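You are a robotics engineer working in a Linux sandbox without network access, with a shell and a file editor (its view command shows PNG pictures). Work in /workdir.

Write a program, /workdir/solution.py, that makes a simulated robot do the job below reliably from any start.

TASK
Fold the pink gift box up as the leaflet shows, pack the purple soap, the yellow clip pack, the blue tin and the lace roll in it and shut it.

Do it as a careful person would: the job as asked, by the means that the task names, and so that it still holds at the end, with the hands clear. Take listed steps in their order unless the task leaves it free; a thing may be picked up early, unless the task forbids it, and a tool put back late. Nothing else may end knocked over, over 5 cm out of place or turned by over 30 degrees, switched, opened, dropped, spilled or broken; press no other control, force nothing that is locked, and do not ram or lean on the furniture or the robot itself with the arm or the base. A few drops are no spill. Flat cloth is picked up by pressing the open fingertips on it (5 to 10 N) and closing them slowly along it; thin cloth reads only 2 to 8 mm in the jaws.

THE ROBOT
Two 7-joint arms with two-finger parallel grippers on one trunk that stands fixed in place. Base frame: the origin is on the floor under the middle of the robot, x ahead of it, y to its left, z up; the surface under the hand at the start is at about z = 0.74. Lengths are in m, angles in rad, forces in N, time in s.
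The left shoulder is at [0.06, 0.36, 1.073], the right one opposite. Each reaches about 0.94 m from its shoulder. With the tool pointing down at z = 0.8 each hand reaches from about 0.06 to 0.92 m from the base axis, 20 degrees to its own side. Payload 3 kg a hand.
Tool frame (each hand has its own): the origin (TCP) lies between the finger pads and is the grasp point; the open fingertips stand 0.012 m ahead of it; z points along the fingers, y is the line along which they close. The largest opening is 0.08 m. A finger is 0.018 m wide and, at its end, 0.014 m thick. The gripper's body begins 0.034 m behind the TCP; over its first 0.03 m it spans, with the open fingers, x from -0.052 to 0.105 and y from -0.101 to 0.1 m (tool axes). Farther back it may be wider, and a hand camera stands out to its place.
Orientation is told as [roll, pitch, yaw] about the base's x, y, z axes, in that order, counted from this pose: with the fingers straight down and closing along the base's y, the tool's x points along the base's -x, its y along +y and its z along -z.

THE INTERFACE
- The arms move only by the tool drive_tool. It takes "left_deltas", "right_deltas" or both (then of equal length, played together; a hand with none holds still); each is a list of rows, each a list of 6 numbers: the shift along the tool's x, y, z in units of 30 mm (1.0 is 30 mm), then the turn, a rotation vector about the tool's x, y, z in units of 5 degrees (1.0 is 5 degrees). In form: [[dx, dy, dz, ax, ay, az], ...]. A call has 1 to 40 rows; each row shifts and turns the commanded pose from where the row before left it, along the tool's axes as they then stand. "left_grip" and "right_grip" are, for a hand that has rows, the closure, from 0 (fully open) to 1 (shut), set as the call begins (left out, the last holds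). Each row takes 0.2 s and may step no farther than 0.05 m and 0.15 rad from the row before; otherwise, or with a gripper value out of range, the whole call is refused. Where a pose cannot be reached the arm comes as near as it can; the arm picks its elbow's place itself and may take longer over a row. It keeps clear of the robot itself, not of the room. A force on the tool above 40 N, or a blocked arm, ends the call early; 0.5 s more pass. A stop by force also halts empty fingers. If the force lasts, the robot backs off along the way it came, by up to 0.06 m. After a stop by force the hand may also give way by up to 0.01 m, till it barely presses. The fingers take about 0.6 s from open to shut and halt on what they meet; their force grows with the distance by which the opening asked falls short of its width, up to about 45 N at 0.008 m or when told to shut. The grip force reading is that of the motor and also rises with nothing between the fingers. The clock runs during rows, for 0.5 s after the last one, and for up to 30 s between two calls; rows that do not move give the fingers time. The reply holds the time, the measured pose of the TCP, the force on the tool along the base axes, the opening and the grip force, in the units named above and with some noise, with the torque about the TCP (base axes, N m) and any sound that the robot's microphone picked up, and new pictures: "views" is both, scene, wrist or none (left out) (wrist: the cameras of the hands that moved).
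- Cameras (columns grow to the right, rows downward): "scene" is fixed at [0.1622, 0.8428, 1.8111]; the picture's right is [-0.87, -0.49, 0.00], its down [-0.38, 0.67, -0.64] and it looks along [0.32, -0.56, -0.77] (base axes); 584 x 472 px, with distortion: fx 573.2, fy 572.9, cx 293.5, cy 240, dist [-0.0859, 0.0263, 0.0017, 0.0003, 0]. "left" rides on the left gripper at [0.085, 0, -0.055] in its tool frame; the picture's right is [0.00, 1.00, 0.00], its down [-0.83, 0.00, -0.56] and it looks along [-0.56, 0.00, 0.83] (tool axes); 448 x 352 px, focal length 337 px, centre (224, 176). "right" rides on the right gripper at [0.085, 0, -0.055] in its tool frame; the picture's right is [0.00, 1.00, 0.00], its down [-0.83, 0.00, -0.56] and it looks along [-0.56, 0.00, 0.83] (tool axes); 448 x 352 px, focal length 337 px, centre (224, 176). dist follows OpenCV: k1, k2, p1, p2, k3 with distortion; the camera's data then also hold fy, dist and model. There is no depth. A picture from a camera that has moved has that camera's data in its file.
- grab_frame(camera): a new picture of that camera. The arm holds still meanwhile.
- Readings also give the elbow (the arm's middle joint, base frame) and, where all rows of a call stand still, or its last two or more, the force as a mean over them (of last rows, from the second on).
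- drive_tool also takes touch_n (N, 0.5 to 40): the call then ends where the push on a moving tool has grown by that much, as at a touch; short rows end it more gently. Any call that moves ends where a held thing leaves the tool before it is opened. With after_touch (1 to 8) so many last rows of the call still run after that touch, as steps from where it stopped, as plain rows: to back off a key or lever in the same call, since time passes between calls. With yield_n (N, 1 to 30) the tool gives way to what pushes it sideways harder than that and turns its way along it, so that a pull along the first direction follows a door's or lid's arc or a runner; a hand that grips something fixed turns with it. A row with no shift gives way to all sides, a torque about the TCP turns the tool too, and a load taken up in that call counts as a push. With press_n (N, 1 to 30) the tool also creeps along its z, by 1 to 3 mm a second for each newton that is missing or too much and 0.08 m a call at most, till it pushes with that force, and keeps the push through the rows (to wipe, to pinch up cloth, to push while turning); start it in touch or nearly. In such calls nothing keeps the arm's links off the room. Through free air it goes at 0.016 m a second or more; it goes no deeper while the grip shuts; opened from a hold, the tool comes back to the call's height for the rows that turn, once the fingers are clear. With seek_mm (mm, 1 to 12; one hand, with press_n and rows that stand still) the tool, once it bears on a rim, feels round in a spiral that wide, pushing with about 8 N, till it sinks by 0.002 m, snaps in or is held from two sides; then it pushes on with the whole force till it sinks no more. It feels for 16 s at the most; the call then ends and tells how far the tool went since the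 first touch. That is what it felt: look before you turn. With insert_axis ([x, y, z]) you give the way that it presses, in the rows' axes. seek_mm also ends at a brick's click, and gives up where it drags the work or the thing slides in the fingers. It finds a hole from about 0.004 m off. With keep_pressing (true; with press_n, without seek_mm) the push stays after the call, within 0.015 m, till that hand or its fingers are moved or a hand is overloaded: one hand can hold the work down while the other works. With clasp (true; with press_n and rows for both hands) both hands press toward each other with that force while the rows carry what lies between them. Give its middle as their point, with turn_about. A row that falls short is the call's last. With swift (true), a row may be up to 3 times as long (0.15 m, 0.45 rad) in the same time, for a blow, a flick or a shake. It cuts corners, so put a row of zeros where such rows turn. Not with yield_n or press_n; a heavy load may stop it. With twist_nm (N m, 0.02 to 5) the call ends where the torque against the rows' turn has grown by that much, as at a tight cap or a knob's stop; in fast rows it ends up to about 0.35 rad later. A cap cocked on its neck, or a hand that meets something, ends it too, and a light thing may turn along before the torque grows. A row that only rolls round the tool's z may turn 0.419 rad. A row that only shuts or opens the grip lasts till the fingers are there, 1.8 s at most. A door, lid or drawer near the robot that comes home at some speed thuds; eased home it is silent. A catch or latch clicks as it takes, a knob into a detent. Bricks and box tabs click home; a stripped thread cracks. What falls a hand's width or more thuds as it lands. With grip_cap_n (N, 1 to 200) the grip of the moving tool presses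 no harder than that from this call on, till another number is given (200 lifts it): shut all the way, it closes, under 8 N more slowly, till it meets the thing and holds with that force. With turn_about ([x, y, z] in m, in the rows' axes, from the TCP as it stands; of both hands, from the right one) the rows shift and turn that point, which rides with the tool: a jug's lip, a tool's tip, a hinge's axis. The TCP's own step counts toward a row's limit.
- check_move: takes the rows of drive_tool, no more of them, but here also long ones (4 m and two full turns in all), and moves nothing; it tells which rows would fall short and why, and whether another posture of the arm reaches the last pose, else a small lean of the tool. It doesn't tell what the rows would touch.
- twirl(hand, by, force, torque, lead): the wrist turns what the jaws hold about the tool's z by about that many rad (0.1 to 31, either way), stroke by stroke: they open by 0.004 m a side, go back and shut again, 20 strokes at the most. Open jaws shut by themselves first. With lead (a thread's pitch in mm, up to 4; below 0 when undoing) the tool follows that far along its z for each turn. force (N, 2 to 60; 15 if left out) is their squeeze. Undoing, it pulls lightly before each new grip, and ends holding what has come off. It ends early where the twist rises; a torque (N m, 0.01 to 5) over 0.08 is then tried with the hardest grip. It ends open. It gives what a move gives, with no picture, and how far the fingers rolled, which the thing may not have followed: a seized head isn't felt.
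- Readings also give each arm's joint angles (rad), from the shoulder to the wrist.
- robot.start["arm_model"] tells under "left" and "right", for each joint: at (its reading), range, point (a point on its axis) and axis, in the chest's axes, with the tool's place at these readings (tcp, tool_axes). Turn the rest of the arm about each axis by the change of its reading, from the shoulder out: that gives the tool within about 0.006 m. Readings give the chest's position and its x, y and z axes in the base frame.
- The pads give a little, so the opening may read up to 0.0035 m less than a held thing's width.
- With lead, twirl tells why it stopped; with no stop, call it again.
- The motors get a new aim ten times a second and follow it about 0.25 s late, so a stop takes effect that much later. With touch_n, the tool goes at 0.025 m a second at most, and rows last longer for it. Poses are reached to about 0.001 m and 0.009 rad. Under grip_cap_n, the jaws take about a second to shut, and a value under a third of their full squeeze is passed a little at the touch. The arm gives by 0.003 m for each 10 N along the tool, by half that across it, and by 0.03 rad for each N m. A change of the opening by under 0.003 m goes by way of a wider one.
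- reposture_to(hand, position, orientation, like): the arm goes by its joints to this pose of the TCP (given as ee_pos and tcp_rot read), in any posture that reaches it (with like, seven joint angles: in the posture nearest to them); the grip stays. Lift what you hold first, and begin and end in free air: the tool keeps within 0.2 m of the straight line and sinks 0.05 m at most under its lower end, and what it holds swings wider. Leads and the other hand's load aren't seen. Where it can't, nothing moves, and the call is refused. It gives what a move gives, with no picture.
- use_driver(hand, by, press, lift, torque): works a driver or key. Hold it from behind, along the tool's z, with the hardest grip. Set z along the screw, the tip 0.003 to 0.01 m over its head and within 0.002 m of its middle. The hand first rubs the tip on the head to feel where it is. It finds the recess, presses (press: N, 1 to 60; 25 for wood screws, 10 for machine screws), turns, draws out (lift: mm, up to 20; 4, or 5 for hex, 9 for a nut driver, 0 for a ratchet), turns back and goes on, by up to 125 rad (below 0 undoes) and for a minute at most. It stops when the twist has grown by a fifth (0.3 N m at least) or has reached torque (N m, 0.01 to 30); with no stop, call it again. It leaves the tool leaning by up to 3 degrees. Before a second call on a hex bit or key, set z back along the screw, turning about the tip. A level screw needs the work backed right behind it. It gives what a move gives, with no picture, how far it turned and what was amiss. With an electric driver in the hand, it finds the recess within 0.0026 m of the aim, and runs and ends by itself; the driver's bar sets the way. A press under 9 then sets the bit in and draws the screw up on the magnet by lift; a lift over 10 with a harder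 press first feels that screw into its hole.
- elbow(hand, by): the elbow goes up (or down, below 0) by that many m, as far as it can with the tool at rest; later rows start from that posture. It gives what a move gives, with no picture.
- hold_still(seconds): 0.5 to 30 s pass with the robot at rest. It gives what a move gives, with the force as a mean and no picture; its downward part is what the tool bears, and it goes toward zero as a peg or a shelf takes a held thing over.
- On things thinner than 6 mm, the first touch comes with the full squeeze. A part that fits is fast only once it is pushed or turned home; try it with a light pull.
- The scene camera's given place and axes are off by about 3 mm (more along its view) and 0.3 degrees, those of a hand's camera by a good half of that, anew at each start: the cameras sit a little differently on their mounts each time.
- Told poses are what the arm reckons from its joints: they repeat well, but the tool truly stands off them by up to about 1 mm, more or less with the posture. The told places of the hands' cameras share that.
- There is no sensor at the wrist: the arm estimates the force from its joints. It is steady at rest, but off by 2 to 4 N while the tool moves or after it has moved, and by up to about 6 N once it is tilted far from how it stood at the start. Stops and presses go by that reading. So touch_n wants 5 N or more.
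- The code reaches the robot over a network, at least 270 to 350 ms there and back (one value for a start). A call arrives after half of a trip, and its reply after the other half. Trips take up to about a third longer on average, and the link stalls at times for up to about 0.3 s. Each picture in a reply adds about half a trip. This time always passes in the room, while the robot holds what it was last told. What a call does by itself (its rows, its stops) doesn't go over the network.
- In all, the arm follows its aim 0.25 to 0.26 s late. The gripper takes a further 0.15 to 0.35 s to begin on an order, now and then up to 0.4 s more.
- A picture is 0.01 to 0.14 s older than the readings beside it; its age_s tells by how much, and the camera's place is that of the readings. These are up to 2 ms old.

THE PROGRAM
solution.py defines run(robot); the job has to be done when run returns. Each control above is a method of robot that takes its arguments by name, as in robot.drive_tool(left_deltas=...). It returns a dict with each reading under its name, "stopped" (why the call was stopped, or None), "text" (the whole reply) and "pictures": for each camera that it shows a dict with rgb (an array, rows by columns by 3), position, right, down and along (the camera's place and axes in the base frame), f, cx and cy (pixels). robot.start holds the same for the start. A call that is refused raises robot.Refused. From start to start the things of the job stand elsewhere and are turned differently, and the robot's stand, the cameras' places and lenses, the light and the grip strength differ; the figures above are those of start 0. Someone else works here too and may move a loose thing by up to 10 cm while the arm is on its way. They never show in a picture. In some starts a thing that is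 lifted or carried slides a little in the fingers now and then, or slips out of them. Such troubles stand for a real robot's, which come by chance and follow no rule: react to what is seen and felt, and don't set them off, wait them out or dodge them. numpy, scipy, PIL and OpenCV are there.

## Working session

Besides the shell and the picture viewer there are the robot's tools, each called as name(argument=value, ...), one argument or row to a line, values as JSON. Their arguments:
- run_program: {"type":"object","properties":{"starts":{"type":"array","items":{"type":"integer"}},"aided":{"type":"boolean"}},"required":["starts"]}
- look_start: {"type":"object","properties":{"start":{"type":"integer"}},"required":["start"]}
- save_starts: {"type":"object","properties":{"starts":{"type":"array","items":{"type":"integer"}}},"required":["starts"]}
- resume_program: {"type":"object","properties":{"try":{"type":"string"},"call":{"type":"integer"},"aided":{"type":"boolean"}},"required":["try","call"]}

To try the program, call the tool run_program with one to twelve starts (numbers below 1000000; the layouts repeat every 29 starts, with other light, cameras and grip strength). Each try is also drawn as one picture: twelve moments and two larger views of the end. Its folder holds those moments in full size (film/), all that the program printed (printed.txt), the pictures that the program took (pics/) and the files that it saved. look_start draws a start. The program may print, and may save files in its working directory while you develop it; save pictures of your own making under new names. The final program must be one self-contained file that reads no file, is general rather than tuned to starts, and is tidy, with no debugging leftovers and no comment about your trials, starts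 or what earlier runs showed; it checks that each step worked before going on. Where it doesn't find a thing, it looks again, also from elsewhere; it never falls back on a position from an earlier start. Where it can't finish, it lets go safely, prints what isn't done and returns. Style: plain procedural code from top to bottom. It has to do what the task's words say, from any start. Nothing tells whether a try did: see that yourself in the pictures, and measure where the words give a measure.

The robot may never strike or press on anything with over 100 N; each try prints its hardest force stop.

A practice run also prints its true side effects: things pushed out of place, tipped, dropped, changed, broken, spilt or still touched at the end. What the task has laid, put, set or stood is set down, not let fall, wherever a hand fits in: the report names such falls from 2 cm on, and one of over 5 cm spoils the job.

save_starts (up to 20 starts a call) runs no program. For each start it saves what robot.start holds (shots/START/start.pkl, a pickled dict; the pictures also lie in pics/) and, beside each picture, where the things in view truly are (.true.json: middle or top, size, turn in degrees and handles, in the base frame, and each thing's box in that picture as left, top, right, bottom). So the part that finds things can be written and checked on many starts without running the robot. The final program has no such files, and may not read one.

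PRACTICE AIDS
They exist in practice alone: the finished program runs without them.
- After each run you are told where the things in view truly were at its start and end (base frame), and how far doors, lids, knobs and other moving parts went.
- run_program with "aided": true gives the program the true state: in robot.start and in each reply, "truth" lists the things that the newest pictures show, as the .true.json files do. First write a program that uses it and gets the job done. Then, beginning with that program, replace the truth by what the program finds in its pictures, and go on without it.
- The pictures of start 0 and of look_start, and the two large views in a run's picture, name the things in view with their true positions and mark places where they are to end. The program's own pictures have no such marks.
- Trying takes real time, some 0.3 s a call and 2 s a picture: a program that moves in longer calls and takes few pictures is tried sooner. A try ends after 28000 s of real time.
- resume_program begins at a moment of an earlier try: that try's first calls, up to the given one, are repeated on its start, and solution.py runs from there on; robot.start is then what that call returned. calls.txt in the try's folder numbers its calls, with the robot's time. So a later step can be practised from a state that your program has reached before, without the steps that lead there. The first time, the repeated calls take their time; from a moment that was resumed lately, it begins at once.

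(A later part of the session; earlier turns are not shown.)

```bash
cd /workdir; for s in 1 14 17; do echo == $s; sed -n '/^left side/,/look/p' runs/074_start$s/log.txt | cut -c1-190 | head -16; done; echo == 1b;  awk '$1>=20 && $1<=30' runs/074_start1/log.txt | cut -c1-150; echo == 7; sed -n '/^left side/,/look/p' runs/074_start7/log.txt | cut -c1-330 | head
```

```text
== 1
left side (call 3, real 14)
4 CHECK 1.2s 13 every row is in reach
7 t=26 l[-166.5  -39.7   74.8] F[ 0 -1  1] o4 r[ 43.7 -40.2  77.5] F[-1  1  0] o4
8 t=28 r[ 43.2 -39.5  13.2] F[0 1 1] o4
9 t=31 r[ 44.2 -39.3   5.5] F[-6 -7 25] o4
10 t=33 l[-156.3  -40.     6.2] F[0 0 0] o4
11 t=36 l[-156.5  -40.5    0.3] F[-1  2  4] o4
12 t=40 l[-147.3  -40.1    0.1] F[-7  2  7] o4
13 t=46 l[-135.7  -40.3   27.9] F[ 0  1 -2] o4
14 t=49 l[-155.7  -40.     2.7] F[-1  0  0] o4
15 t=55 l[-72.  -40.1  27.7] F[0 0 0] o4
16 t=62 l[-72.  -40.   27.7] F[1 1 0] o4 r[ 47.2 -37.7   5.7] F[ 1 -1 21] o4
17 t=64 l[-135.2  -40.    73.5] F[ 1  0 -1] o4
18 t=65 r[ 43.  -40.3  77.8] F[-1  1 -2] o4
19 t=70 l[-49.5 213.8 220.4] F[0 1 0] o80 r[  62.4 -106.5  219.4] F[ 0  1 -1] o80
  look v5 c19 t=70 at[552,64,-19] mm=0.000 err[0.1,-0.2,-0.3] LS=4
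== 14
left side (call 3, real 14)
4 CHECK 0.6s 13 every row is in reach
7 t=28 l[ 43.1 -40.4  78.1] F[1 0 1] o3 r[-166.1  -40.1   75.1] F[-1  0  0] o4
8 t=30 l[ 43.8 -40.1  13.3] F[1 1 0] o3
9 t=33 l[ 44.2 -40.3   6.1] F[-10   3  30] o3
10 t=35 r[-156.3  -40.3    6.8] F[0 1 0] o4
11 t=38 r[-156.4  -39.7    0.5] F[-1  0  4] o4
12 t=42 r[-147.2  -39.6    0.6] F[-7 -1  5] o4
13 t=48 r[-135.4  -40.4   28.2] F[0 1 0] o4
14 t=51 r[-155.2  -40.2    2.2] F[0 1 0] o4
15 t=57 r[-71.9 -40.   27.7] F[ 0  0 -1] o4
16 t=64 l[ 47.1 -41.2   6. ] F[-1  1 27] o3 r[-71.1 -40.3  27.8] F[0 0 0] o4
17 t=66 r[-134.9  -40.1   73.3] F[-1  0 -1] o4
18 t=68 l[ 43.3 -39.6  77.3] F[ 1  0 -1] o3
19 t=73 l[ 43.1 219.7 219.4] F[0 0 0] o80 r[ -29.9 -112.1  220.2] F[-1  0  0] o80
  look v5 c19 t=73 at[486,289,12] mm=0.000 err[-0.0,-0.2,0.4] LS=-1/0
== 17
left side (call 3, real 13)
4 CHECK 0.9s 13 right hand would fall short: row 9 (row 9: the arm would meet the other arm; short by 0.006 m and 0.0 rad; another posture of the arm reaches the last pose)
5 CHECK 1.2s 13 every row is in reach
8 t=27 l[43.2  0.6 77.5] F[ 0  0 -1] o5 r[-166.    -0.    74.8] F[-1 -2  0] o3
9 t=29 l[43.8  0.5 13.7] F[-1 -2  1] o5
10 t=32 l[44.8  0.2  7.2] F[-10   4  29] o5
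11 t=34 r[-156.2    0.4    6.4] F[-1 -2  0] o3
12 t=37 r[-156.9    0.4    0.4] F[-3 -1  2] o3
13 t=42 r[-146.7    0.2    0.5] F[-7 -3  2] o3
14 t=47 r[-135.3    0.1   28.4] F[-1 -2 -2] o3
15 t=50 r[-155.7   -0.1    2.9] F[-1  0  2] o3
16 t=53 r[-128.8    0.2   30.4] F[-1 -2  0] o3 right hand out of reach, approached as far as the arm can: row 10 (row 10: the arm would meet the other arm; short by 0.004 m and 0.0 rad)
17 t=57 l[ 61.1   0.1 178.1] F[ 0  0 -1] o5 r[-129.    -0.6  189.5] F[-1 -2 -1] o3
18 t=63 l[ 38.6 218.7 209. ] F[ 0 -1 -1] o80 r[ -38.5 -111.5  219.7] F[-2 -1  0] o80
  look v5 c18 t=63 at[635,223,13] mm=0.000 err[0.1,-0.3,0.2] LS=-1/0
== 1b
20 CHECK 0.7s 12 every row is in reach
23 t=80 l[-165.9  -40.    74.9] F[0 1 1] o5 r[ 43.4 -39.9  78.2] F[0 0 2] o4
24 t=82 r[ 43.9 -39.6  12.8] F[-1  2  2] o4
25 t=85 r[ 44.3 -39.    5.6] F[-5 -5 27] o4
26 t=87 l[-156.2  -40.3    6.6] F[1 1 1] o5
27 t=90 l[-156.5  -40.5    0.4] F[-2  0  6] o5
28 t=95 l[-146.9  -40.4    0.5] F[-8  2  5] o5
29 t=101 l[-136.9  -39.5   27.4] F[-6  2  0] o5
30 t=103 l[-154.9  -40.3    2.5] F[0 0 0] o5
== 7
left side (call 3, real 13)
6 t=26 l[-165.8   -3.4  190.1] F[1 0 1] o5 r[ 42.1 -88.4 190.6] F[-1 -2 -2] o4 right hand out of reach, approached as far as the arm can: row 31 (row 31: the arm is stretched; short by 0.012 m and 0.0 rad)
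7 t=33 l[  0.7 225.4 220.9] F[0 1 2] o80 r[  -2.9 -116.   219.7] F[ 0 -1  0] o80
  look v4 c7 t=33 at[580,207,1] mm=0.000 err[-0.9,-0.1,-0.2] LS=-0
```

```bash
cd /workdir && sed -n '/^front wall/,/look v25/p' runs/074_start1/log.txt | cut -c1-170
```

```text
front wall (call 109, real 379)
110 CHECK 0.8s 21 every row is in reach
113 t=376 l[-94.7  30.3  89.5] F[1 0 0] o40 r[ -15.  -225.8   89.8] F[0 3 0] o54
114 t=378 l[-95.2  30.   30.7] F[1 1 1] o40
115 t=379 l[-91.3  30.3  30.4] F[1 2 2] o3
116 t=381 r[ -14.9 -215.6    7.6] F[1 2 1] o54
117 t=384 r[ -14.9 -215.7    1.9] F[ 2 -1  6] o53
118 t=389 r[ -14.7 -206.7    2.1] F[  2 -11   9] o52
119 t=396 r[ -13.8 -190.    35. ] F[  2 -10   4] o52
120 t=399 r[  52.7 -221.4    5.7] F[-2  0  2] o54
121 t=405 r[ 52.6 -87.7  88.8] F[-1 -1  4] o54
122 t=411 l[-91.5  30.8  30.6] F[1 3 2] o3 r[ 52.7 -87.9  88.8] F[ 0 -1  4] o54
123 t=415 r[  52.3 -186.2   55.8] F[0 0 2] o54
124 t=419 r[  52.5 -104.2   74.6] F[-3 -2  2] o53
125 t=422 r[ 52.  -85.9  57.7] F[-1  0  7] o54
126 t=426 l[-91.3  30.5  30.6] F[0 3 1] o3 r[ 52.4 -85.8  57. ] F[-1  1  6] o54
127 t=430 r[ 52.1 -58.1  40.6] F[1 0 7] o54
128 t=431 r[ 51.4 -53.6  40. ] F[-1  1  5] o31
129 t=433 r[ 52.2 -52.9  16.3] F[-1 -1  7] o30
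130 t=436 r[ 52.2 -58.3  15.5] F[-1  3  5] o22
131 t=438 r[ 52.1 -61.   15.9] F[-1  4  6] o18
132 t=440 r[ 51.8 -62.3  16. ] F[-1  2  6] o17
133 t=443 r[ 52.  -61.    8.7] F[-1  2 14] o18
134 t=446 l[-91.2  30.3  30.5] F[0 2 1] o34 r[ 52.3 -64.   11.3] F[-2  1  0] o29
135 t=448 l[-93.2  30.1  90.4] F[0 1 0] o34 r[ 52.6 -63.5  79.5] F[-2  1  0] o29
136 t=454 l[-146.4  192.8  219.9] F[0 2 1] o80 r[146.9  20.4 220. ] F[0 1 1] o79
  look v21 c136 t=454 at[497,26,-60] mm=0.001 err[0.6,0.6,-0.3] FW=60 WT=0/56 IW=101/51
137 CHECK 1.0s 21 every row is in reach
  carry [504.  20. -50.]
140 t=465 l[-111.2   -0.2   87.6] F[1 1 1] o40 r[ 249.9 -195.6  259.4] F[-2  2  0] o79
141 t=467 l[-96.9  -0.3  27.3] F[1 2 1] o40
142 t=469 l[-96.9  -0.2  27.4] F[2 2 0] o3
143 t=473 l[-87.1 -13.9  27.2] F[1 2 0] o3
144 t=475 l[-97.3  -0.3  27.2] F[2 1 0] o30
145 t=477 l[-108.9   -0.4   77.2] F[0 1 0] o30
146 t=483 l[-130.2  201.8  219.6] F[0 2 0] o80 r[130.4 -15.5 220. ] F[-2  1 -1] o79
  look v23 c146 t=483 at[504,20,-50] mm=0.000 err[0.2,-0.2,0.1] FW=58/51 WT=1/55 IW=102/51
147 CHECK 1.3s 21 every row is in reach
150 t=493 l[-96.   30.4  90. ] F[1 0 0] o40 r[ -15.3 -225.8   90.3] F[1 1 0] o54
151 t=495 l[-95.8  30.2  30.4] F[0 2 1] o40
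152 t=497 l[-91.5  30.6  29.5] F[1 0 0] o3
153 t=499 r[ -14.9 -215.8    8.5] F[-1  2  2] o54
154 t=502 r[ -15.3 -216.     2.1] F[-1  2  7] o54
155 t=506 r[ -14.6 -204.6    2.3] F[ 0 -2  4] o54
156 t=513 r[ -15.1 -187.5   35.6] F[-1  0 -1] o54
157 t=517 r[  52.1 -221.7    7.5] F[-2  1  2] o54
158 t=522 r[ 51.9 -88.6  88.7] F[ 0 -1 -2] o54
159 t=528 l[-91.5  30.4  29.8] F[0 0 0] o3 r[ 52.  -88.6  88.7] F[ 0 -1 -2] o54
160 t=532 r[  51.9 -186.4   56.6] F[-1  2  3] o54
161 t=536 r[  52.2 -104.3   75. ] F[-1  0 -1] o54
162 t=540 r[ 52.4 -86.7  56.4] F[-2  1  4] o54
163 t=543 l[-91.5  30.3  29.7] F[1 1 0] o3 r[ 52.4 -86.9  56.1] F[-2  1  4] o54
164 t=547 r[ 52.5 -60.3  43.6] F[ 1 -6 17] o55
165 t=549 r[ 54.3 -57.2  43.8] F[  5 -13  18] o33
166 t=551 r[ 54.7 -56.   44.7] F[-1  1  4] o42 STOP stopped in row 4 (right hand): the force on the tool passed its limit at 43 N (the readings are from after the stop); 
167 t=553 l[-93.7  34.4  30.4] F[2 1 0] o27
168 t=556 l[-93.2  53.4 189. ] F[ 2  1 -1] o27 r[ 54.5 -56.6 187.4] F[-2  2  0] o34
169 t=563 l[-127.5  202.1  218.6] F[1 0 1] o80 r[129.8 -19.3 218.1] F[-2 -1 -1] o80
  look v25 c169 t=563 at[513,29,-47] mm=0.000 err[-0.5,0.3,-0.3] FW=44/40 WT=36/56 IW=69/50
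```

```bash
cd /workdir && wc -l src/*.py && cat build.sh && cat src/p1.py
```

```text
  103 src/dbg.py
   23 src/gather.py
  266 src/p1.py
  468 src/p2.py
  277 src/p3.py
  237 src/p4.py
  341 src/p5.py
   23 src/p9.py
 1738 total
#!/bin/bash
# build.sh final | build.sh '{"resume": "...", "until": "...", "peek": [...]}'
cd /workdir
if [ "$1" = final ]; then cat src/p[1-9].py > solution.py
else (cat src/p[1-9].py; sed "s|@CFG@|${1:-{\}}|" src/dbg.py) > solution.py; fi
python3 -m pyflakes solution.py 2>/dev/null; python3 -m py_compile solution.py && wc -l solution.py
"""Fold the pink gift box, pack the four goods in it and shut it.

Lengths are in mm and angles in degrees. Poses are 4 x 4 matrices. The box frame has its origin
on the table under the middle of the base, u along the front wall, v toward the lid and z up.
Card springs back, so each crease is set by folding it too far and holding it there.
"""
import re
from types import SimpleNamespace

import cv2
import numpy as np
from scipy.optimize import least_squares
from scipy.spatial.transform import Rotation

HANDS = ("left", "right")
SIDE_OF = {"left": 1, "right": -1}
TABLE_Z = 740.0
TABLE_DEPTH = 505.0     # from the table's front edge to the leaflet and the trays
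SAFE_Z = 190.0          # fingertips this high over the table pass over everything
NEARLY_SHUT = 4.0
TRIES = 5

state = SimpleNamespace()


class Trouble(Exception):
    """A move or a look did not go as it should; the step may be tried again."""


class Unfinished(Exception):
    """A step has failed for good."""


# ---------------------------------------------------------------- geometry

def sin(angle):
    return np.sin(np.radians(angle))


def cos(angle):
    return np.cos(np.radians(angle))


def wrap(angle):
    return (angle + 180) % 360 - 180


def frame(position=(0, 0, 0), turn=(0, 0, 0)):
    """A pose from a position and a rotation vector."""
    pose = np.eye(4)
    pose[:3, :3] = cv2.Rodrigues(np.radians(np.array(turn, float)))[0]
    pose[:3, 3] = position
    return pose


def on_table(place):
    """The frame of a thing that lies at (x, y, yaw); also for an array of such places."""
    x, y, yaw = np.moveaxis(np.asarray(place, float), -1, 0)
    c, s, zero = cos(yaw), sin(yaw), 0 * yaw
    rows = [[c, -s, zero, x], [s, c, zero, y], [zero, zero, zero + 1, zero + TABLE_Z], [zero, zero, zero, zero + 1]]
    return np.moveaxis(np.array(rows), (0, 1), (-2, -1))


def turned_about(point, turn):
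    return frame(point, turn) @ frame(-np.array(point, float))


def apply(pose, points):
    return np.asarray(points, float) @ pose[:3, :3].T + pose[:3, 3]


def turn_of(pose):
    return Rotation.from_matrix(pose[:3, :3]).as_rotvec(degrees=True)


def tip(u, v, z, yaw=0, pitch=0, roll=0, at=(0, 0)):
    """The tool pose that puts the point `at` of the fingertips' plane at (u, v, z)."""
    pose = frame((u, v, z))
    lean = Rotation.from_euler("xyz", [roll, pitch, yaw], degrees=True)
    pose[:3, :3] = lean.as_matrix() @ np.diag([-1.0, 1.0, -1.0])
    return pose @ frame((-at[0], -at[1], -12))


def mirrored(pose, s):
    """The same tool pose on the box's other side, if s is -1."""
    return np.diag([s, 1, 1, 1]) @ pose @ np.diag([1, s, 1, 1])


def fingertip(pose):
    return pose[..., :3, 3] + 12 * pose[..., :3, 2]


def heading(hand, pose):
    """The tool's yaw, counted the way round that the wrist can take."""
    x, z = pose[..., :3, 0], pose[..., :3, 2]
    level = x[..., :2] + z[..., :2] * x[..., 2:] / (1 - z[..., 2:])
    yaw = np.degrees(np.arctan2(-level[..., 1], -level[..., 0]))
    return easy_heading(hand, pose) + wrap(yaw - easy_heading(hand, pose))


def easy_heading(hand, pose):
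    """The yaw at which the last joint is in the middle of its range."""
    arm = pose[..., :3, 3] - 210 * pose[..., :3, 2] - shoulder(hand)
    return np.degrees(np.arctan2(arm[..., 1], arm[..., 0])) - 45 * SIDE_OF[hand]


def shoulder(hand):
    return np.array([60.0, 360.0 * SIDE_OF[hand], 1073.0])


# ---------------------------------------------------------------- moving the hands

def tool_pose(hand):
    roll, pitch, yaw = np.degrees(state.reply[hand + "_tcp_rot"])
    pose = tip(0, 0, 0, yaw, pitch, roll)
    pose[:3, 3] = np.array(state.reply[hand + "_ee_pos"]) * 1000
    return pose


def opening(hand):
    return state.reply[hand + "_opening"] * 1000


def rows_needed(hand, start, end, step):
    swing = heading(hand, end) - heading(hand, start)
    lean = turn_of(np.linalg.inv(start) @ frame(turn=(0, 0, -swing)) @ end)
    way = np.linalg.norm(end[:3, 3] - start[:3, 3])
    return int(np.ceil(max(way / step, (abs(swing) + np.linalg.norm(lean)) / 7.8, 1) - 1e-6))


def poses_between(hand, start, end, count):
    swing = heading(hand, end) - heading(hand, start)
    lean = turn_of(np.linalg.inv(start) @ frame(turn=(0, 0, -swing)) @ end)
    poses = []
    for part in np.linspace(0, 1, count + 1)[1:]:
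        pose = frame(turn=(0, 0, swing * part)) @ start @ frame(turn=lean * part)
        pose[:3, 3] = start[:3, 3] + part * (end[:3, 3] - start[:3, 3])
        poses.append(pose)
    return poses


def rows_along(track):
    steps = [np.linalg.inv(a) @ b for a, b in zip(track, track[1:])]
    return [(one[:3, 3] / 30).tolist() + (turn_of(one) / 5).tolist() for one in steps]


def drive(paths, step=40, rest=0, openings=None, pictures=False, **options):
    """Lead hands together through poses of the base frame; a hand with [] only holds still."""
    paths = {hand: way if isinstance(way, list) else [way] for hand, way in paths.items()}
    tracks = {hand: [state.aim[hand]] for hand in paths}
    for index in range(max(len(way) for way in paths.values())):
        ends = {hand: way[index] if index < len(way) else tracks[hand][-1] for hand, way in paths.items()}
        count = max(rows_needed(hand, tracks[hand][-1], ends[hand], step) for hand in paths)
        for hand in paths:
            tracks[hand] += poses_between(hand, tracks[hand][-1], ends[hand], count)
    ahead = {hand: track[1:] + track[-1:] * rest for hand, track in tracks.items()}
    for hand, width in (openings or {}).items():
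        options[hand + "_grip"] = float(np.clip(1 - width / 80, 0, 1))
        state.pinching[hand] = width == 0
        options.setdefault("grip_cap_n", 200)
    while count := max(map(len, ahead.values())):
        rows = {hand + "_deltas": rows_along([state.aim[hand]] + way[:40]) for hand, way in ahead.items()}
        try:
            state.reply = state.robot.drive_tool(views="wrist" if pictures and count <= 40 else "none", **rows, **options)
        except state.robot.Refused as refusal:
            raise Trouble(f"a move was refused: {refusal}")
        state.clicks += sum(line.count("click") for line in state.reply["text"].splitlines() if "heard" in line)
        trouble = state.reply["stopped"] or ("out of reach" in state.reply["text"] and "an arm fell short")
        for hand, way in ahead.items():
            state.aim[hand] = way[:40][-1]
            miss = np.linalg.inv(state.aim[hand]) @ tool_pose(hand)
            if np.linalg.norm(miss[:3, 3]) > 16 or np.linalg.norm(turn_of(miss)) > 5:
                trouble = trouble or f"the {hand} arm fell short"
        played = 40
        if trouble:
            state.aim = {hand: tool_pose(hand) for hand in HANDS}
            loose = re.search(r"row (\d+) \((left|right) hand\): the held thing left", trouble)
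            if not loose or state.pinching[loose[2]]:
                raise Trouble(trouble)
            played = max(1, int(loose[1]) - 1)      # card has slid out of jaws that only guided it
        ahead = {hand: way[played:] for hand, way in ahead.items()}


def zero_drift():
    """Rows are relative, so in free air tell each arm outright where it is meant to be."""
    for hand in HANDS:
        aim = state.aim[hand]
        turn = Rotation.from_matrix(aim[:3, :3] @ np.diag([-1.0, 1.0, -1.0])).as_euler("xyz")
        try:
            state.reply = state.robot.reposture_to(hand=hand, position=(aim[:3, 3] / 1000).tolist(),
                                                   orientation=turn.tolist(), like=state.reply[hand + "_joint angles"])
        except state.robot.Refused:
            state.aim[hand] = tool_pose(hand)


def box_frame():
    return on_table(state.place)


def move(paths, **options):
    """Like drive, with poses of the box frame."""
    box = box_frame()
    drive({hand: [box @ pose for pose in way] if isinstance(way, list) else box @ way
           for hand, way in paths.items()}, **options)


def set_openings(openings, rest=3, **options):
    drive({hand: [] for hand in openings}, rest=rest, openings=openings, **options)


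def wait(seconds):
    state.reply = state.robot.hold_still(seconds=seconds)


def let_go():
    """Open what pinches and draw both hands back out of the work."""
    for _ in range(3):
        try:
            if any(state.pinching.values()):
                set_openings({hand: opening(hand) + 24 for hand in HANDS if state.pinching[hand]})
            low = [hand for hand in HANDS if fingertip(state.aim[hand])[2] < TABLE_Z + SAFE_Z - 5]
            if low:
                backed = {hand: state.aim[hand] @ frame((0, 0, -45)) for hand in low}
                drive({hand: [pose, raised(pose)] for hand, pose in backed.items()}, step=15)
            return
        except Trouble as trouble:
            print("while letting go:", trouble)


def raised(pose):
    return frame((0, 0, max(0, TABLE_Z + SAFE_Z - fingertip(pose)[2]))) @ pose


def spread(poses):
    """Both hands' poses, drawn apart along y till each can turn freely."""
    def outmost(hand):
        wrist = poses[hand][:3, 3] - 150 * poses[hand][:3, 2]
        return min(SIDE_OF[hand] * poses[hand][1, 3], SIDE_OF[hand] * wrist[1])
    lack = max(0, 290 - outmost("left") - outmost("right"))
    return {hand: frame((0, SIDE_OF[hand] * lack / 2, 0)) @ poses[hand] for hand in HANDS}


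def stages_to(targets):
    """Both hands' poses on the way up, apart, across and down to these targets."""
    here = {hand: raised(state.aim[hand]) for hand in HANDS}
    there = {hand: raised(targets[hand]) for hand in HANDS}
    return [here, spread(here), spread(there), there, targets]


def travel(targets, **options):
    stages = stages_to(targets)
    drive({hand: [stage[hand] for stage in stages] for hand in HANDS}, step=45, **options)


def can_follow(stages):
    """Ask the robot whether its arms could go through these pairs of poses."""
    tracks = {hand: [state.aim[hand]] for hand in HANDS}
    for stage in stages:
        count = max(1 + int(abs(heading(hand, stage[hand]) - heading(hand, tracks[hand][-1])) / 100) for hand in HANDS)
        for hand in HANDS:
            tracks[hand] += poses_between(hand, tracks[hand][-1], stage[hand], count)
    try:
        reply = state.robot.check_move(**{hand + "_deltas": rows_along(tracks[hand][:41]) for hand in HANDS})
    except state.robot.Refused:
        return True
    return "short" not in reply["text"]
```

```bash
cd /workdir && cat src/p3.py
```

```text
# ---------------------------------------------------------------- looking

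def footprint():
    """Points round the outside of the box as it is folded now, in the box frame."""
    frames = panel_frames((0, 0, 0), state.angles)
    corners = np.vstack([apply(pose, outline(name, CARD / 2))[:, :2] for name, pose in frames.items()])
    hull = cv2.convexHull(corners.astype(np.float32))[:, 0]
    return np.vstack([np.linspace(a, b, int(np.linalg.norm(b - a) / 30) + 1, endpoint=False)
                      for a, b in zip(hull, np.roll(hull, -1, 0))])


def box_middle():
    rim = footprint()
    return apply(box_frame(), (*(rim.min(0) + rim.max(0)) / 2, 0))[:2]


def photograph(poses):
    travel(poses, rest=2, pictures=True, openings={hand: 80 for hand in HANDS})
    return new_views()


def facing_poses(x, y, height=220):
    """Both hands over the table, their cameras looking at (x, y) from either side."""
    x = np.clip(x, 400, 620)
    return {hand: tip(x, y + s * 170, TABLE_Z + height, -90 * s) for hand, s in SIDE_OF.items()}


def locate(views, choices=()):
    """Find the box and the angles of its creased panels in these pictures; False if they don't fit."""
    fit(views, reaches=(10, 6))
    if mismatch(views) > 0.015:
        search(views, state.place[2] + np.arange(-24, 25, 4))
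        fit(views, reaches=(10, 6))
    scan(views, choices)
    fit(views, state.creased)
    for turns in (np.arange(-24, 25, 4), np.arange(-180, 180, 6)):
        if mismatch(views) > 0.025:
            search(views, state.place[2] + turns)
            fit(views, reaches=(10, 6))
            scan(views, choices)
            for name in state.creased:
                scan(views, [{name: angle} for angle in range(0, 121, 12)])
            fit(views, state.creased)
    return mismatch(views) < 0.04


def look(choices=()):
    """Measure the box from above with both hands' cameras."""
    for height in (220, 300, 380, 240):
        middle = box_middle()
        found = locate(photograph(facing_poses(*middle, height)), choices)
        if found and np.linalg.norm(box_middle() - middle) < 50:
            return
    raise Unfinished("the box could not be made out")


def survey():
    """Find the table's edge, the board and the flat box, and learn how the cameras sit."""
    for x, y in ((540, 0), (480, -60), (600, 60), (540, 0)):
        views = photograph({"left": tip(x, 480 + y, 1140, -90), "right": tip(x, -300 + y / 2, 1090, 90, 12)})
        state.edge = find_table_edge(views)
        search(views, range(-180, 180, 5))
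        fit(views)
        if mismatch(views) > 0.05 or not map_obstacles(views):
            continue
        x, y = box_middle()
        views += photograph(facing_poses(x, y))
        views += photograph({hand: tip(np.clip(x - 60, 370, 540), y + s * 150, TABLE_Z + 250)
                             for hand, s in SIDE_OF.items()})
        fit(views, calibrate=True)
        if max(mismatch([view]) for view in views[2:]) < 0.02:
            return
        state.mount = {hand: np.zeros(6) for hand in HANDS}
    raise Unfinished("the flat box or the goods were not found")


# ---------------------------------------------------------------- where to work on the box

FEEL_DEPTH = 2.5


def go(paths, hold=0, feel=None, **options):
    """One move of a step: poses of the box frame for each hand, and the seconds to stay after it.

    With feel, that hand ends the move on the table, and its later heights count from there.
    """
    paths = {hand: way if isinstance(way, list) else [way] for hand, way in paths.items()}
    return SimpleNamespace(paths=paths, hold=hold, feel=feel, options=options)


def excess(values):
    """By how much the greatest of each row of values is over 0."""
    return np.maximum(values, 0).max(-1)


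def room_at(points):
    cells = (points[..., 1::-1] - MAP_CORNER[::-1]) / MAP_CELL
    return sample(state.room, np.clip(cells, 0, np.array(state.room.shape[::-1]) - 1))


def box_trouble(boxes, margin=0):
    """How badly the box would lie in these frames: near the board or the leaflet, or off the table."""
    points = footprint() @ np.swapaxes(boxes[:, :2, :2], 1, 2) + boxes[:, None, :2, 3]
    return (2 * excess(state.margin + margin - room_at(points)) + 2 * excess(points[..., 0] - state.edge - TABLE_DEPTH)
            + excess(200 - points[..., 0]) + np.maximum(0, state.edge + 60 - boxes[:, 0, 3]))


def hand_trouble(hand, poses):
    """How badly a hand would do in each row of poses: out of reach, or near what it must not touch."""
    axis, tips = poses[..., :3, 2], fingertip(poses)
    wrist = poses[..., :3, 3] - 210 * axis
    arm = wrist - shoulder(hand)
    along = (arm * axis).sum(-1)
    reach = np.hypot(along, np.linalg.norm(arm - along[..., None] * axis, axis=-1) - 88)
    twist = np.abs(heading(hand, poses) - easy_heading(hand, poses))
    ends = np.array([(0, 103, -34), (0, -103, -34), (107, 0, -52), (0, 0, 12)], float)
    ends = ends @ np.swapaxes(poses[..., :3, :3], -1, -2) + poses[..., None, :3, 3]
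    beyond = (ends[..., 0] - 0.3 * (ends[..., 2] - TABLE_Z)).max(-1) - state.edge - TABLE_DEPTH
    height = tips[..., 2] - TABLE_Z
    return (excess(reach - 675) + 0.02 * reach.max(-1) - 12 + excess(260 - reach) + excess(300 - wrist[..., 0])
            + 2 * excess(twist - 140) + 2 * excess(beyond) + 2 * excess((40 - room_at(tips)) * (height < 35))
            + excess((state.edge + 18 - tips[..., 0]) * (height < 1)))


def arms_trouble(poses):
    """How near each wrist comes to the other arm, seen from above, in each row of pairs of poses."""
    wrists = {hand: (pose[..., :3, 3] - 230 * pose[..., :3, 2])[..., :2] for hand, pose in poses.items()}
    trouble = 0
    for hand, other in (HANDS, HANDS[::-1]):
        arm, wrist = wrists[other] - shoulder(other)[:2], wrists[hand] - shoulder(other)[:2]
        part = (arm * wrist).sum(-1) / (arm * arm).sum(-1)
        aside = SIDE_OF[hand] * (arm[..., 0] * wrist[..., 1] - arm[..., 1] * wrist[..., 0]) / np.linalg.norm(arm, axis=-1)
        trouble = trouble + excess((175 - aside) * (part < 0.92))
    return trouble


def snapshots(moves):
    """The hands' poses at moments through a step, one for every few centimetres that a hand goes."""
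    shots, now = [], {}
    for one in moves:
        for index in range(max(len(way) for way in one.paths.values())):
            now = dict(now, **{hand: way[index] for hand, way in one.paths.items() if index < len(way)})
            if not shots or max(np.abs((now[hand] - shots[-1][hand])[:3] * (100, 100, 100, 1)).max() for hand in now) > 35:
                shots.append(now)
        if one.hold or one.feel:
            shots.append(now)
    return shots


def step_trouble(moves, boxes):
    """How badly these moves would go with the box in each of these frames."""
    shots = snapshots(moves)
    poses = {hand: boxes[:, None] @ np.array([shot[hand] for shot in shots]) for hand in shots[0]}
    total = sum(hand_trouble(hand, poses[hand]) for hand in poses)
    return total + arms_trouble(poses) if len(poses) == 2 else total


def rehearse(moves, place):
    """Whether the robot says that it could make these moves with the box at that place."""
    box = on_table(place)
    stages = [{hand: box @ shot[hand] if hand in shot else parked(hand) for hand in HANDS} for shot in snapshots(moves)]
    return can_follow(stages_to(stages[0])[1:] + stages[1:])


def ranked(ways, place):
    """The ways of doing a step at that place, with how badly each would go, the best first."""
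    troubles = [step_trouble(moves, on_table(place)[None])[0] for moves in ways]
    return [(troubles[k], ways[k]) for k in np.argsort(troubles)]


def workable(ways, place, limit):
    """The best way that is under this limit of trouble and passes its rehearsal, if there is one."""
    return next((moves for trouble, moves in ranked(ways, place) if trouble < limit and rehearse(moves, place)), None)


def best_place(steps):
    """The place that suits the first of these steps, and as far as can be the others too."""
    places = np.stack(np.meshgrid(state.edge + np.arange(60, 300, 12), np.arange(-40, 380, 20),
                                  np.arange(-130, -40, 10), indexing="ij"), -1).reshape(-1, 3)
    lying = box_trouble(on_table(places), 8)
    places, lying = places[lying < lying.min() + 25], lying[lying < lying.min() + 25]
    troubles = [np.min([step_trouble(moves, on_table(places)) for moves in ways], 0) for ways in steps]
    later = np.minimum(np.max(troubles, 0), 40) + 0.3 * np.minimum(np.mean(troubles, 0), 40)
    costs = 2 * (lying + troubles[0]) + later + 0.05 * np.abs(places[:, 2] + 90)
    first = places[costs.argmin()]
    for _ in range(10):
        best = costs.argmin()
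        if workable(steps[0], places[best], troubles[0][best] + 10):
            return places[best]
        costs += 1000 * (np.abs(places - places[best]) < (20, 30, 15)).all(1)
    return first


def side_grip(s, v, z, yaw=90, out=0):
    """The pose for pinching a raised side as it stands."""
    lean = turned_about((s * 91.5, 0, CARD / 2), (0, s * (90 - state.angles[NAME_OF[s] + " side"]), 0))
    return lean @ tip(s * (91.5 + out), v, z, yaw)


def carry_to(target):
    """Pinch a raised side, slide the box to an open spot, turn it there and slide it to the target."""
    rim = footprint()
    centre = (rim.min(0) + rim.max(0)) / 2
    start, end = (np.array([*apply(on_table(place), (*centre, 0))[:2], place[2]]) for place in (state.place, target))
    spots = [(x, y) for x in state.edge + np.arange(90, 340, 30) for y in np.arange(0, 460, 30)]
    routes, swing = [], wrap(end[2] - start[2])
    for turn in (swing, swing - 360 * np.sign(swing)):
        for spot in spots + [start[:2], end[:2]]:
            corners = [start, (*spot, start[2]), (*spot, start[2] + turn), (*end[:2], start[2] + turn)]
            routes.append(np.vstack([np.linspace(a, b, 12) for a, b in zip(corners, corners[1:])]))
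    routes = np.array(routes)
    boxes = on_table(routes) @ frame((*-centre, 0))
    lying = box_trouble(boxes.reshape(-1, 4, 4)).reshape(boxes.shape[:2])
    costs = 2 * lying.max(1) + lying.mean(1) + 0.02 * np.linalg.norm(np.diff(routes, axis=1), axis=2).sum(1)
    grips = [(hand, s, yaw) for hand in HANDS for s in NAME_OF if state.angles[NAME_OF[s] + " side"] > 55
             for yaw in ((90, 270) if state.angles["back wall"] < 15 else (90,))]
    if not grips:
        return
    costs = np.array([costs + 2 * hand_trouble(hand, boxes @ side_grip(s, 0, 28, yaw)) for hand, s, yaw in grips])
    which, route = np.unravel_index(costs.argmin(), costs.shape)
    hand, s, yaw = grips[which]
    grip = side_grip(s, 0, 28, yaw)
    perform([go({hand: side_grip(s, 0, 90, yaw)}, openings={hand: 40}), go({hand: grip}, step=20),
             go({hand: grip}, openings={hand: 0}, rest=4)], spots=routes[route])
    way = [box @ frame((0, 0, 1.5)) @ grip for box in boxes[route, [0, 11, *range(13, 24), 35]]]
    way = [pose for k, pose in enumerate(way) if k == 0 or not np.allclose(pose, way[k - 1])]
    try:
        drive({hand: way + [boxes[route, -1] @ grip]}, step=16, rest=1)
    finally:
        held = state.aim[hand] @ np.linalg.inv(grip)
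        state.place = np.array([*held[:2, 3], np.degrees(np.arctan2(held[1, 0], held[0, 0]))])
    perform([go({hand: grip}, openings={hand: 30}, rest=2), go({hand: side_grip(s, 0, 80, yaw)}, step=20)], hover=False)


def parked(hand, *spots):
    """A pose that faces the box, out of the way of the other hand's work on it and at these spots."""
    s = SIDE_OF[hand]
    y = s * (360 + max(s * spot[1] for spot in (box_middle(), *spots)))
    return tip(450, np.clip(y, -480, 640), TABLE_Z + 260, -90 * s, -12)


def perform(moves, hover=True, spots=()):
    """Play a step's moves; after the first, which only hovers, see that the box is still in its place."""
    if hover:
        zero_drift()
        first, moves = moves[0], moves[1:]
        poses = {hand: box_frame() @ first.paths[hand][0] if hand in first.paths else parked(hand, *spots)
                 for hand in HANDS}
        travel(poses, rest=2, pictures=True, **first.options)
        views, place = [view for view in new_views() if view.hand in first.paths], state.place
        fit(views, reaches=(8, 4), give=0.5)
        shifted, state.place = np.linalg.norm((state.place - place) * (1, 1, 2)) > 4, place
        if shifted or mismatch(views) > 0.06:
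            raise Trouble("the box is not where it was")
    level = {hand: 0.0 for hand in HANDS}
    for one in moves:
        move({hand: [frame((0, 0, level[hand])) @ pose for pose in way] for hand, way in one.paths.items()},
             **one.options)
        if one.feel:
            held_up = tool_pose(one.feel)[2, 3] - state.aim[one.feel][2, 3]
            level[one.feel] = np.clip(held_up - FEEL_DEPTH, -1, 1.5)
        if one.hold:
            wait(one.hold)


def choose_way(steps, carrying=True):
    """The way to do the first of these steps; the box is moved first if it lies badly for that."""
    ways = steps[0]
    moves = workable(ways, state.place, 15 - box_trouble(box_frame()[None])[0])
    if moves is None and carrying and max(state.angles["left side"], state.angles["right side"]) > 55:
        place = best_place(steps)
        if np.abs(wrap(place[2] - state.place[2])) > 4 or np.linalg.norm(place[:2] - state.place[:2]) > 8:
            carry_to(place)
            look()
    return moves or workable(ways, state.place, 80) or ranked(ways, state.place)[0][1]
```

```bash
cd /workdir && cat src/p4.py
```

```text
# ---------------------------------------------------------------- the folds

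def both_ways(fold, *arguments):
    """A two-handed step with either hand as the worker."""
    return [fold(worker, holder, *arguments) for worker, holder in (HANDS, HANDS[::-1])]


def first_stroke(worker, finger, length, most):
    """Lift a flat panel's edge by friction, which leaves it standing a little off the table.

    finger(x, z) is the pose whose pushing edge is x from the crease and z over the table.
    """
    arc = [finger(length * cos(a) - 7.5, length * sin(a)) for a in range(0, most + 1, 3)]
    return [
        go({worker: [finger(length + 12, 14), finger(length + 8, 9), finger(length + 6, 6)]}, step=20),
        go({worker: finger(length + 6, -FEEL_DEPTH)}, step=1, rest=1, feel=worker),
        go({worker: [finger(length + 6, 1), finger(length + 1, 0), finger(length - 6, 0), finger(length - 6, -2)]}, step=1),
        go({worker: arc}, rest=12)]


def edge_lift(worker, finger, length, most, seconds):
    """Get in under a flat panel's edge and push the panel over to the angle `most`."""
    arm = length - 9

    def lean(angle):
        return np.interp(angle, (60, 110), (0, 25))

    def behind(angle):
        out = arm + np.interp(angle, (152, 176), (0, 14))
        off = 1.5 + 18 * max(0, -sin(angle + lean(angle)))
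        return finger(out * cos(angle) + off * sin(angle), 1.5 + out * sin(angle) - off * cos(angle), lean(angle))

    rising = [finger((length - 1.5) * cos(a), max(2, length * sin(a) - 11), lean(a)) for a in range(15, 91, 5)]
    away = 34 if most < 140 else 12
    return [
        *first_stroke(worker, finger, length, 33),
        go({worker: [finger(length + 2, length / 2), finger(length + 6, 7), finger(length + 6, 4), finger(length + 5, 1.5)]},
           step=8),
        go({worker: rising + [behind(a) for a in [*range(95, most, 5), most]]}, hold=seconds),
        go({worker: [behind(a) for a in range(most - 10, 95, -10)]
            + [finger(12, arm + 2, 18), finger(away, arm + 6, 15), finger(away, 75, 15)]})]


def press_and_lift(worker, holder, s, crease, v, length, most, seconds):
    """Crease a panel at the box's left or right while the other hand holds the card down."""
    def press(z):
        return mirrored(tip(-52, v, z, 0, -20, at=(9, 0)), s)

    def finger(x, z, lean=0):
        return mirrored(tip(crease + x, v, z, 180, -lean, at=(-9, 0)), s)

    return [go({holder: press(75), worker: finger(length + 16, 75)}, openings={holder: NEARLY_SHUT, worker: NEARLY_SHUT}),
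            go({holder: press(10)}, step=20), go({holder: press(-8)}, step=2, rest=1),
            *edge_lift(worker, finger, length, most, seconds), go({holder: press(75)})]


def side_ways(s):
    return [way for v in (0, -40, 40) for way in both_ways(press_and_lift, s, 91.5, v, 49.5, 137, 6)]


def wing_ways(s):
    """The wings get only a light crease: their spring against the sides is what keeps the lid shut."""
    return both_ways(press_and_lift, s, 87.5, 192, 40.7, 100, 1)


def fold_ear(worker, holder, s, e):
    """Pinch the tip of the back (e = 1) or front (e = -1) ear and swing it in about its crease."""
    arm = 47 if e > 0 else 49

    def ear(angle, z=27, out=0):
        pose = tip(91.5 + out - arm * sin(angle), e * (63 + arm * cos(angle)), z, 180 - e * (90 - angle))
        return mirrored(pose, s)

    def wall(z):
        return tip(-s * (91.5 + 0.176 * (z - 1.5)), -e * (40 + 0.2 * (z - 27)), z, 90, -22 * e, -10 * s)

    return [go({holder: wall(90), worker: ear(0, 90, 4)}, openings={holder: 40, worker: 40}),
            go({holder: wall(27), worker: ear(0, 27, 4)}, step=20),
            go({holder: wall(27), worker: ear(0)}, openings={holder: 0, worker: 0}, rest=4),
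            go({worker: [ear(a) for a in np.linspace(0, 152, 23)[1:]]}, hold=7),
            go({worker: [ear(a) for a in np.linspace(152, 90, 10)[1:]]}),
            go({holder: [], worker: []}, openings={holder: 32, worker: 32}, rest=3),
            go({holder: wall(90), worker: ear(90, 90)})]


def ear_ways(s, e):
    return both_ways(fold_ear, s, e)


def roll_front_wall(worker, holder, s):
    """Raise the front wall, roll its top and the inner wall over the ears and press the tabs home.

    Of two creases this close, the one that gives first takes all the bending. So the finger
    bears near the inner wall's root till the wall top has been creased.
    """
    gap = 54

    def wall(z, out=0):
        return mirrored(tip(91.5 + out, 30, z, 90, 25), s)

    def finger(v, z, u=-52):
        return mirrored(tip(u, v, z, 0, 0, -3 if z < 30 else 0, at=(0, gap / 2 + 14)), s)

    def astride(z, v=-63.5):
        return mirrored(tip(-52, v, z), s)

    def toward(angle):
        return np.array([-cos(angle), sin(angle)])

    def bearing(front, top, inner, out):
        """The point of the inner wall's face that is `out` from its root, with the creases at these angles."""
        root = (-66.7, 1.5) + 49 * toward(front) + 6.5 * toward(front + top)
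        return root + out * toward(front + top + inner) - 1.5 * toward(front + top + inner + 90)

    def raising(angle):
        front = (angle - 15) / 1.4
        v, z = bearing(front, (angle - front) / 2, (angle - front) / 2, 47 if angle < 90 else 40)
        return finger(v, max(4, z - 7) if angle < 90 else z)

    return [
        go({holder: wall(90, 4), worker: finger(-185, 90, 15)}, openings={holder: 40, worker: gap}),
        go({holder: wall(30, 4)}, step=20),
        go({holder: wall(30)}, openings={holder: 0}, rest=4),
        *first_stroke(worker, lambda x, z: finger(-122.2 - x, z, 15), 46.8, 48),
        go({worker: [finger(-160, 40, 15), finger(-180, 30, 15), finger(-180, 7), finger(-180, 4)]}, step=10),
        go({worker: [raising(a) for a in range(20, 131, 5)]}, hold=5),
        go({worker: [raising(a) for a in range(120, 89, -10)] + [finger(-145, 85), finger(-145, 56)]}, step=12),
        go({worker: [finger(-112, 66), finger(-85, 73), finger(*bearing(86, 14, 14, 18))]}, step=5),
        go({worker: [finger(*bearing(86, top, min(24, 6 + top / 1.8), 18)) for top in range(20, 71, 5)]}, hold=3),
        go({worker: [finger(-38, 60), finger(-18, 60), finger(-18, 38)]}, step=4),
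        go({worker: astride(38, -54)}, openings={worker: 30}, step=4, rest=2),
        go({worker: astride(14, -54)}, step=4),
        go({worker: astride(14, -60)}, openings={worker: 18}, step=2, rest=2),
        go({worker: astride(14)}, openings={worker: 0}, step=2, rest=4),
        go({worker: []}, grip_cap_n=7, rest=4),
        go({worker: astride(3)}, step=1.5, rest=3),
        go({worker: astride(12), holder: []}, openings={worker: 30, holder: 34}, step=4, rest=2),
        go({worker: astride(80), holder: wall(90, 2)}, step=20)]


def front_wall_ways():
    return both_ways(roll_front_wall, 1) + both_ways(roll_front_wall, -1)


def fold_flap(worker, holder, s):
    """The flap is creased past square, so that it finds its way in behind the front wall by itself."""
    def press(z):
        return tip(0, 146, z, 90, -25, at=(9, 0))

    def finger(x, z, lean=0):
        return tip(s * 45, 238.4 + x, z, 270, -lean, at=(-9, 0))

    return [go({holder: press(80), worker: finger(58, 80)}, openings={holder: 60, worker: NEARLY_SHUT}),
            go({holder: press(10)}, step=20), go({holder: press(-8)}, step=2, rest=1),
            *edge_lift(worker, finger, 41.6, 180, 8), go({holder: press(80)})]


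def flap_ways():
    return [fold_flap("left", "right", -1), fold_flap("right", "left", 1)]


def raise_back_wall(worker, holder, s):
    """Pinch a wing and swing the lid, and the back wall with it, upright."""
    def wall(z):
        return mirrored(tip(-91.5, -30 - 0.7 * (z - 28), z, 90, -35), s)

    def wing(angle, z=22, out=0):
        pose = tip(87.5 + out, 187 + 0.53 * (z - 22), z, 270, -28)
        return mirrored(turned_about((0, 66.6, 1.5), (angle, 0, 0)) @ pose, s)

    return [go({holder: wall(80), worker: wing(0, 80, 12)}, openings={holder: 40, worker: 60}),
            go({holder: wall(28), worker: wing(0, 22, 12)}, step=20),
            go({holder: wall(28), worker: wing(0)}, openings={holder: 0, worker: 0}, rest=4),
            go({worker: [wing(a) for a in range(3, 91, 3)]}, hold=7),
            go({worker: [wing(a) for a in range(87, 47, -3)]}),
            go({worker: wing(48, 22, 12), holder: []}, openings={worker: 60, holder: 34}, rest=3),
            go({worker: wing(48, 80, 12), holder: wall(80)})]


def back_wall_ways():
    return [raise_back_wall("right", "left", 1), raise_back_wall("left", "right", -1)]


def crease(panel, ways, later, expected, good):
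    """Fold a panel till it is seen to rest at an angle within `good`; `later` are the next steps' ways."""
    if panel not in state.creased:
        state.creased.append(panel)
    for _ in range(TRIES):
        try:
            perform(choose_way([ways] + later))
            state.angles[panel] = expected
        except Trouble as trouble:
            print(f"{panel}: {trouble}")
            let_go()
        look([{panel: angle} for angle in range(0, 121, 8)])
        if good[0] <= state.angles[panel] <= good[1]:
            return
    raise Unfinished(f"the {panel} could not be folded")


def lock_front_wall(ways):
    """Roll the front wall till its tabs click into their slots and it is seen to stay."""
    parts = ("front wall", "wall top", "inner wall")
    state.creased += parts
    shapes = [(a, b, c) for a in (0, 25, 45, 65, 90) for b in (0, 35, 70) for c in (0, 35, 70, 100)]
    for _ in range(TRIES):
        state.clicks = 0
        try:
            perform(choose_way([ways]))
            state.angles.update(zip(parts, (90, 80, 99)))
        except Trouble as trouble:
            print(f"front wall: {trouble}")
            let_go()
        look([dict(zip(parts, shape)) for shape in shapes])
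        if state.clicks >= 2 and state.angles["front wall"] > 80:
            return
    raise Unfinished("the front wall did not lock")


def fold_box():
    first = min(NAME_OF, key=lambda s: ranked(side_ways(s), state.place)[0][0])
    sides = {NAME_OF[s] + " side": side_ways(s) for s in (first, -first)}
    ears = {f"{NAME_OF[s]} {end} ear": ear_ways(s, e) for s in NAME_OF for end, e in (("front", -1), ("back", 1))}
    wings = {NAME_OF[s] + " wing": wing_ways(s) for s in NAME_OF}
    front, flap, back = front_wall_ways(), flap_ways(), back_wall_ways()
    for panel, ways in sides.items():
        crease(panel, ways, [*ears.values(), front], 81, (70, 100))
    for panel, ways in ears.items():
        crease(panel, ways, [*ears.values(), front], 88, (78, 105))
    lock_front_wall(front)
    for panel, ways in wings.items():
        crease(panel, ways, [*wings.values(), flap, back], 50, (38, 75))
    crease("flap", flap, [back], 102, (98, 120))
    state.creased.append("lid")
    crease("back wall", back, [packing_ways(), shutting_ways()], 41, (30, 70))
```

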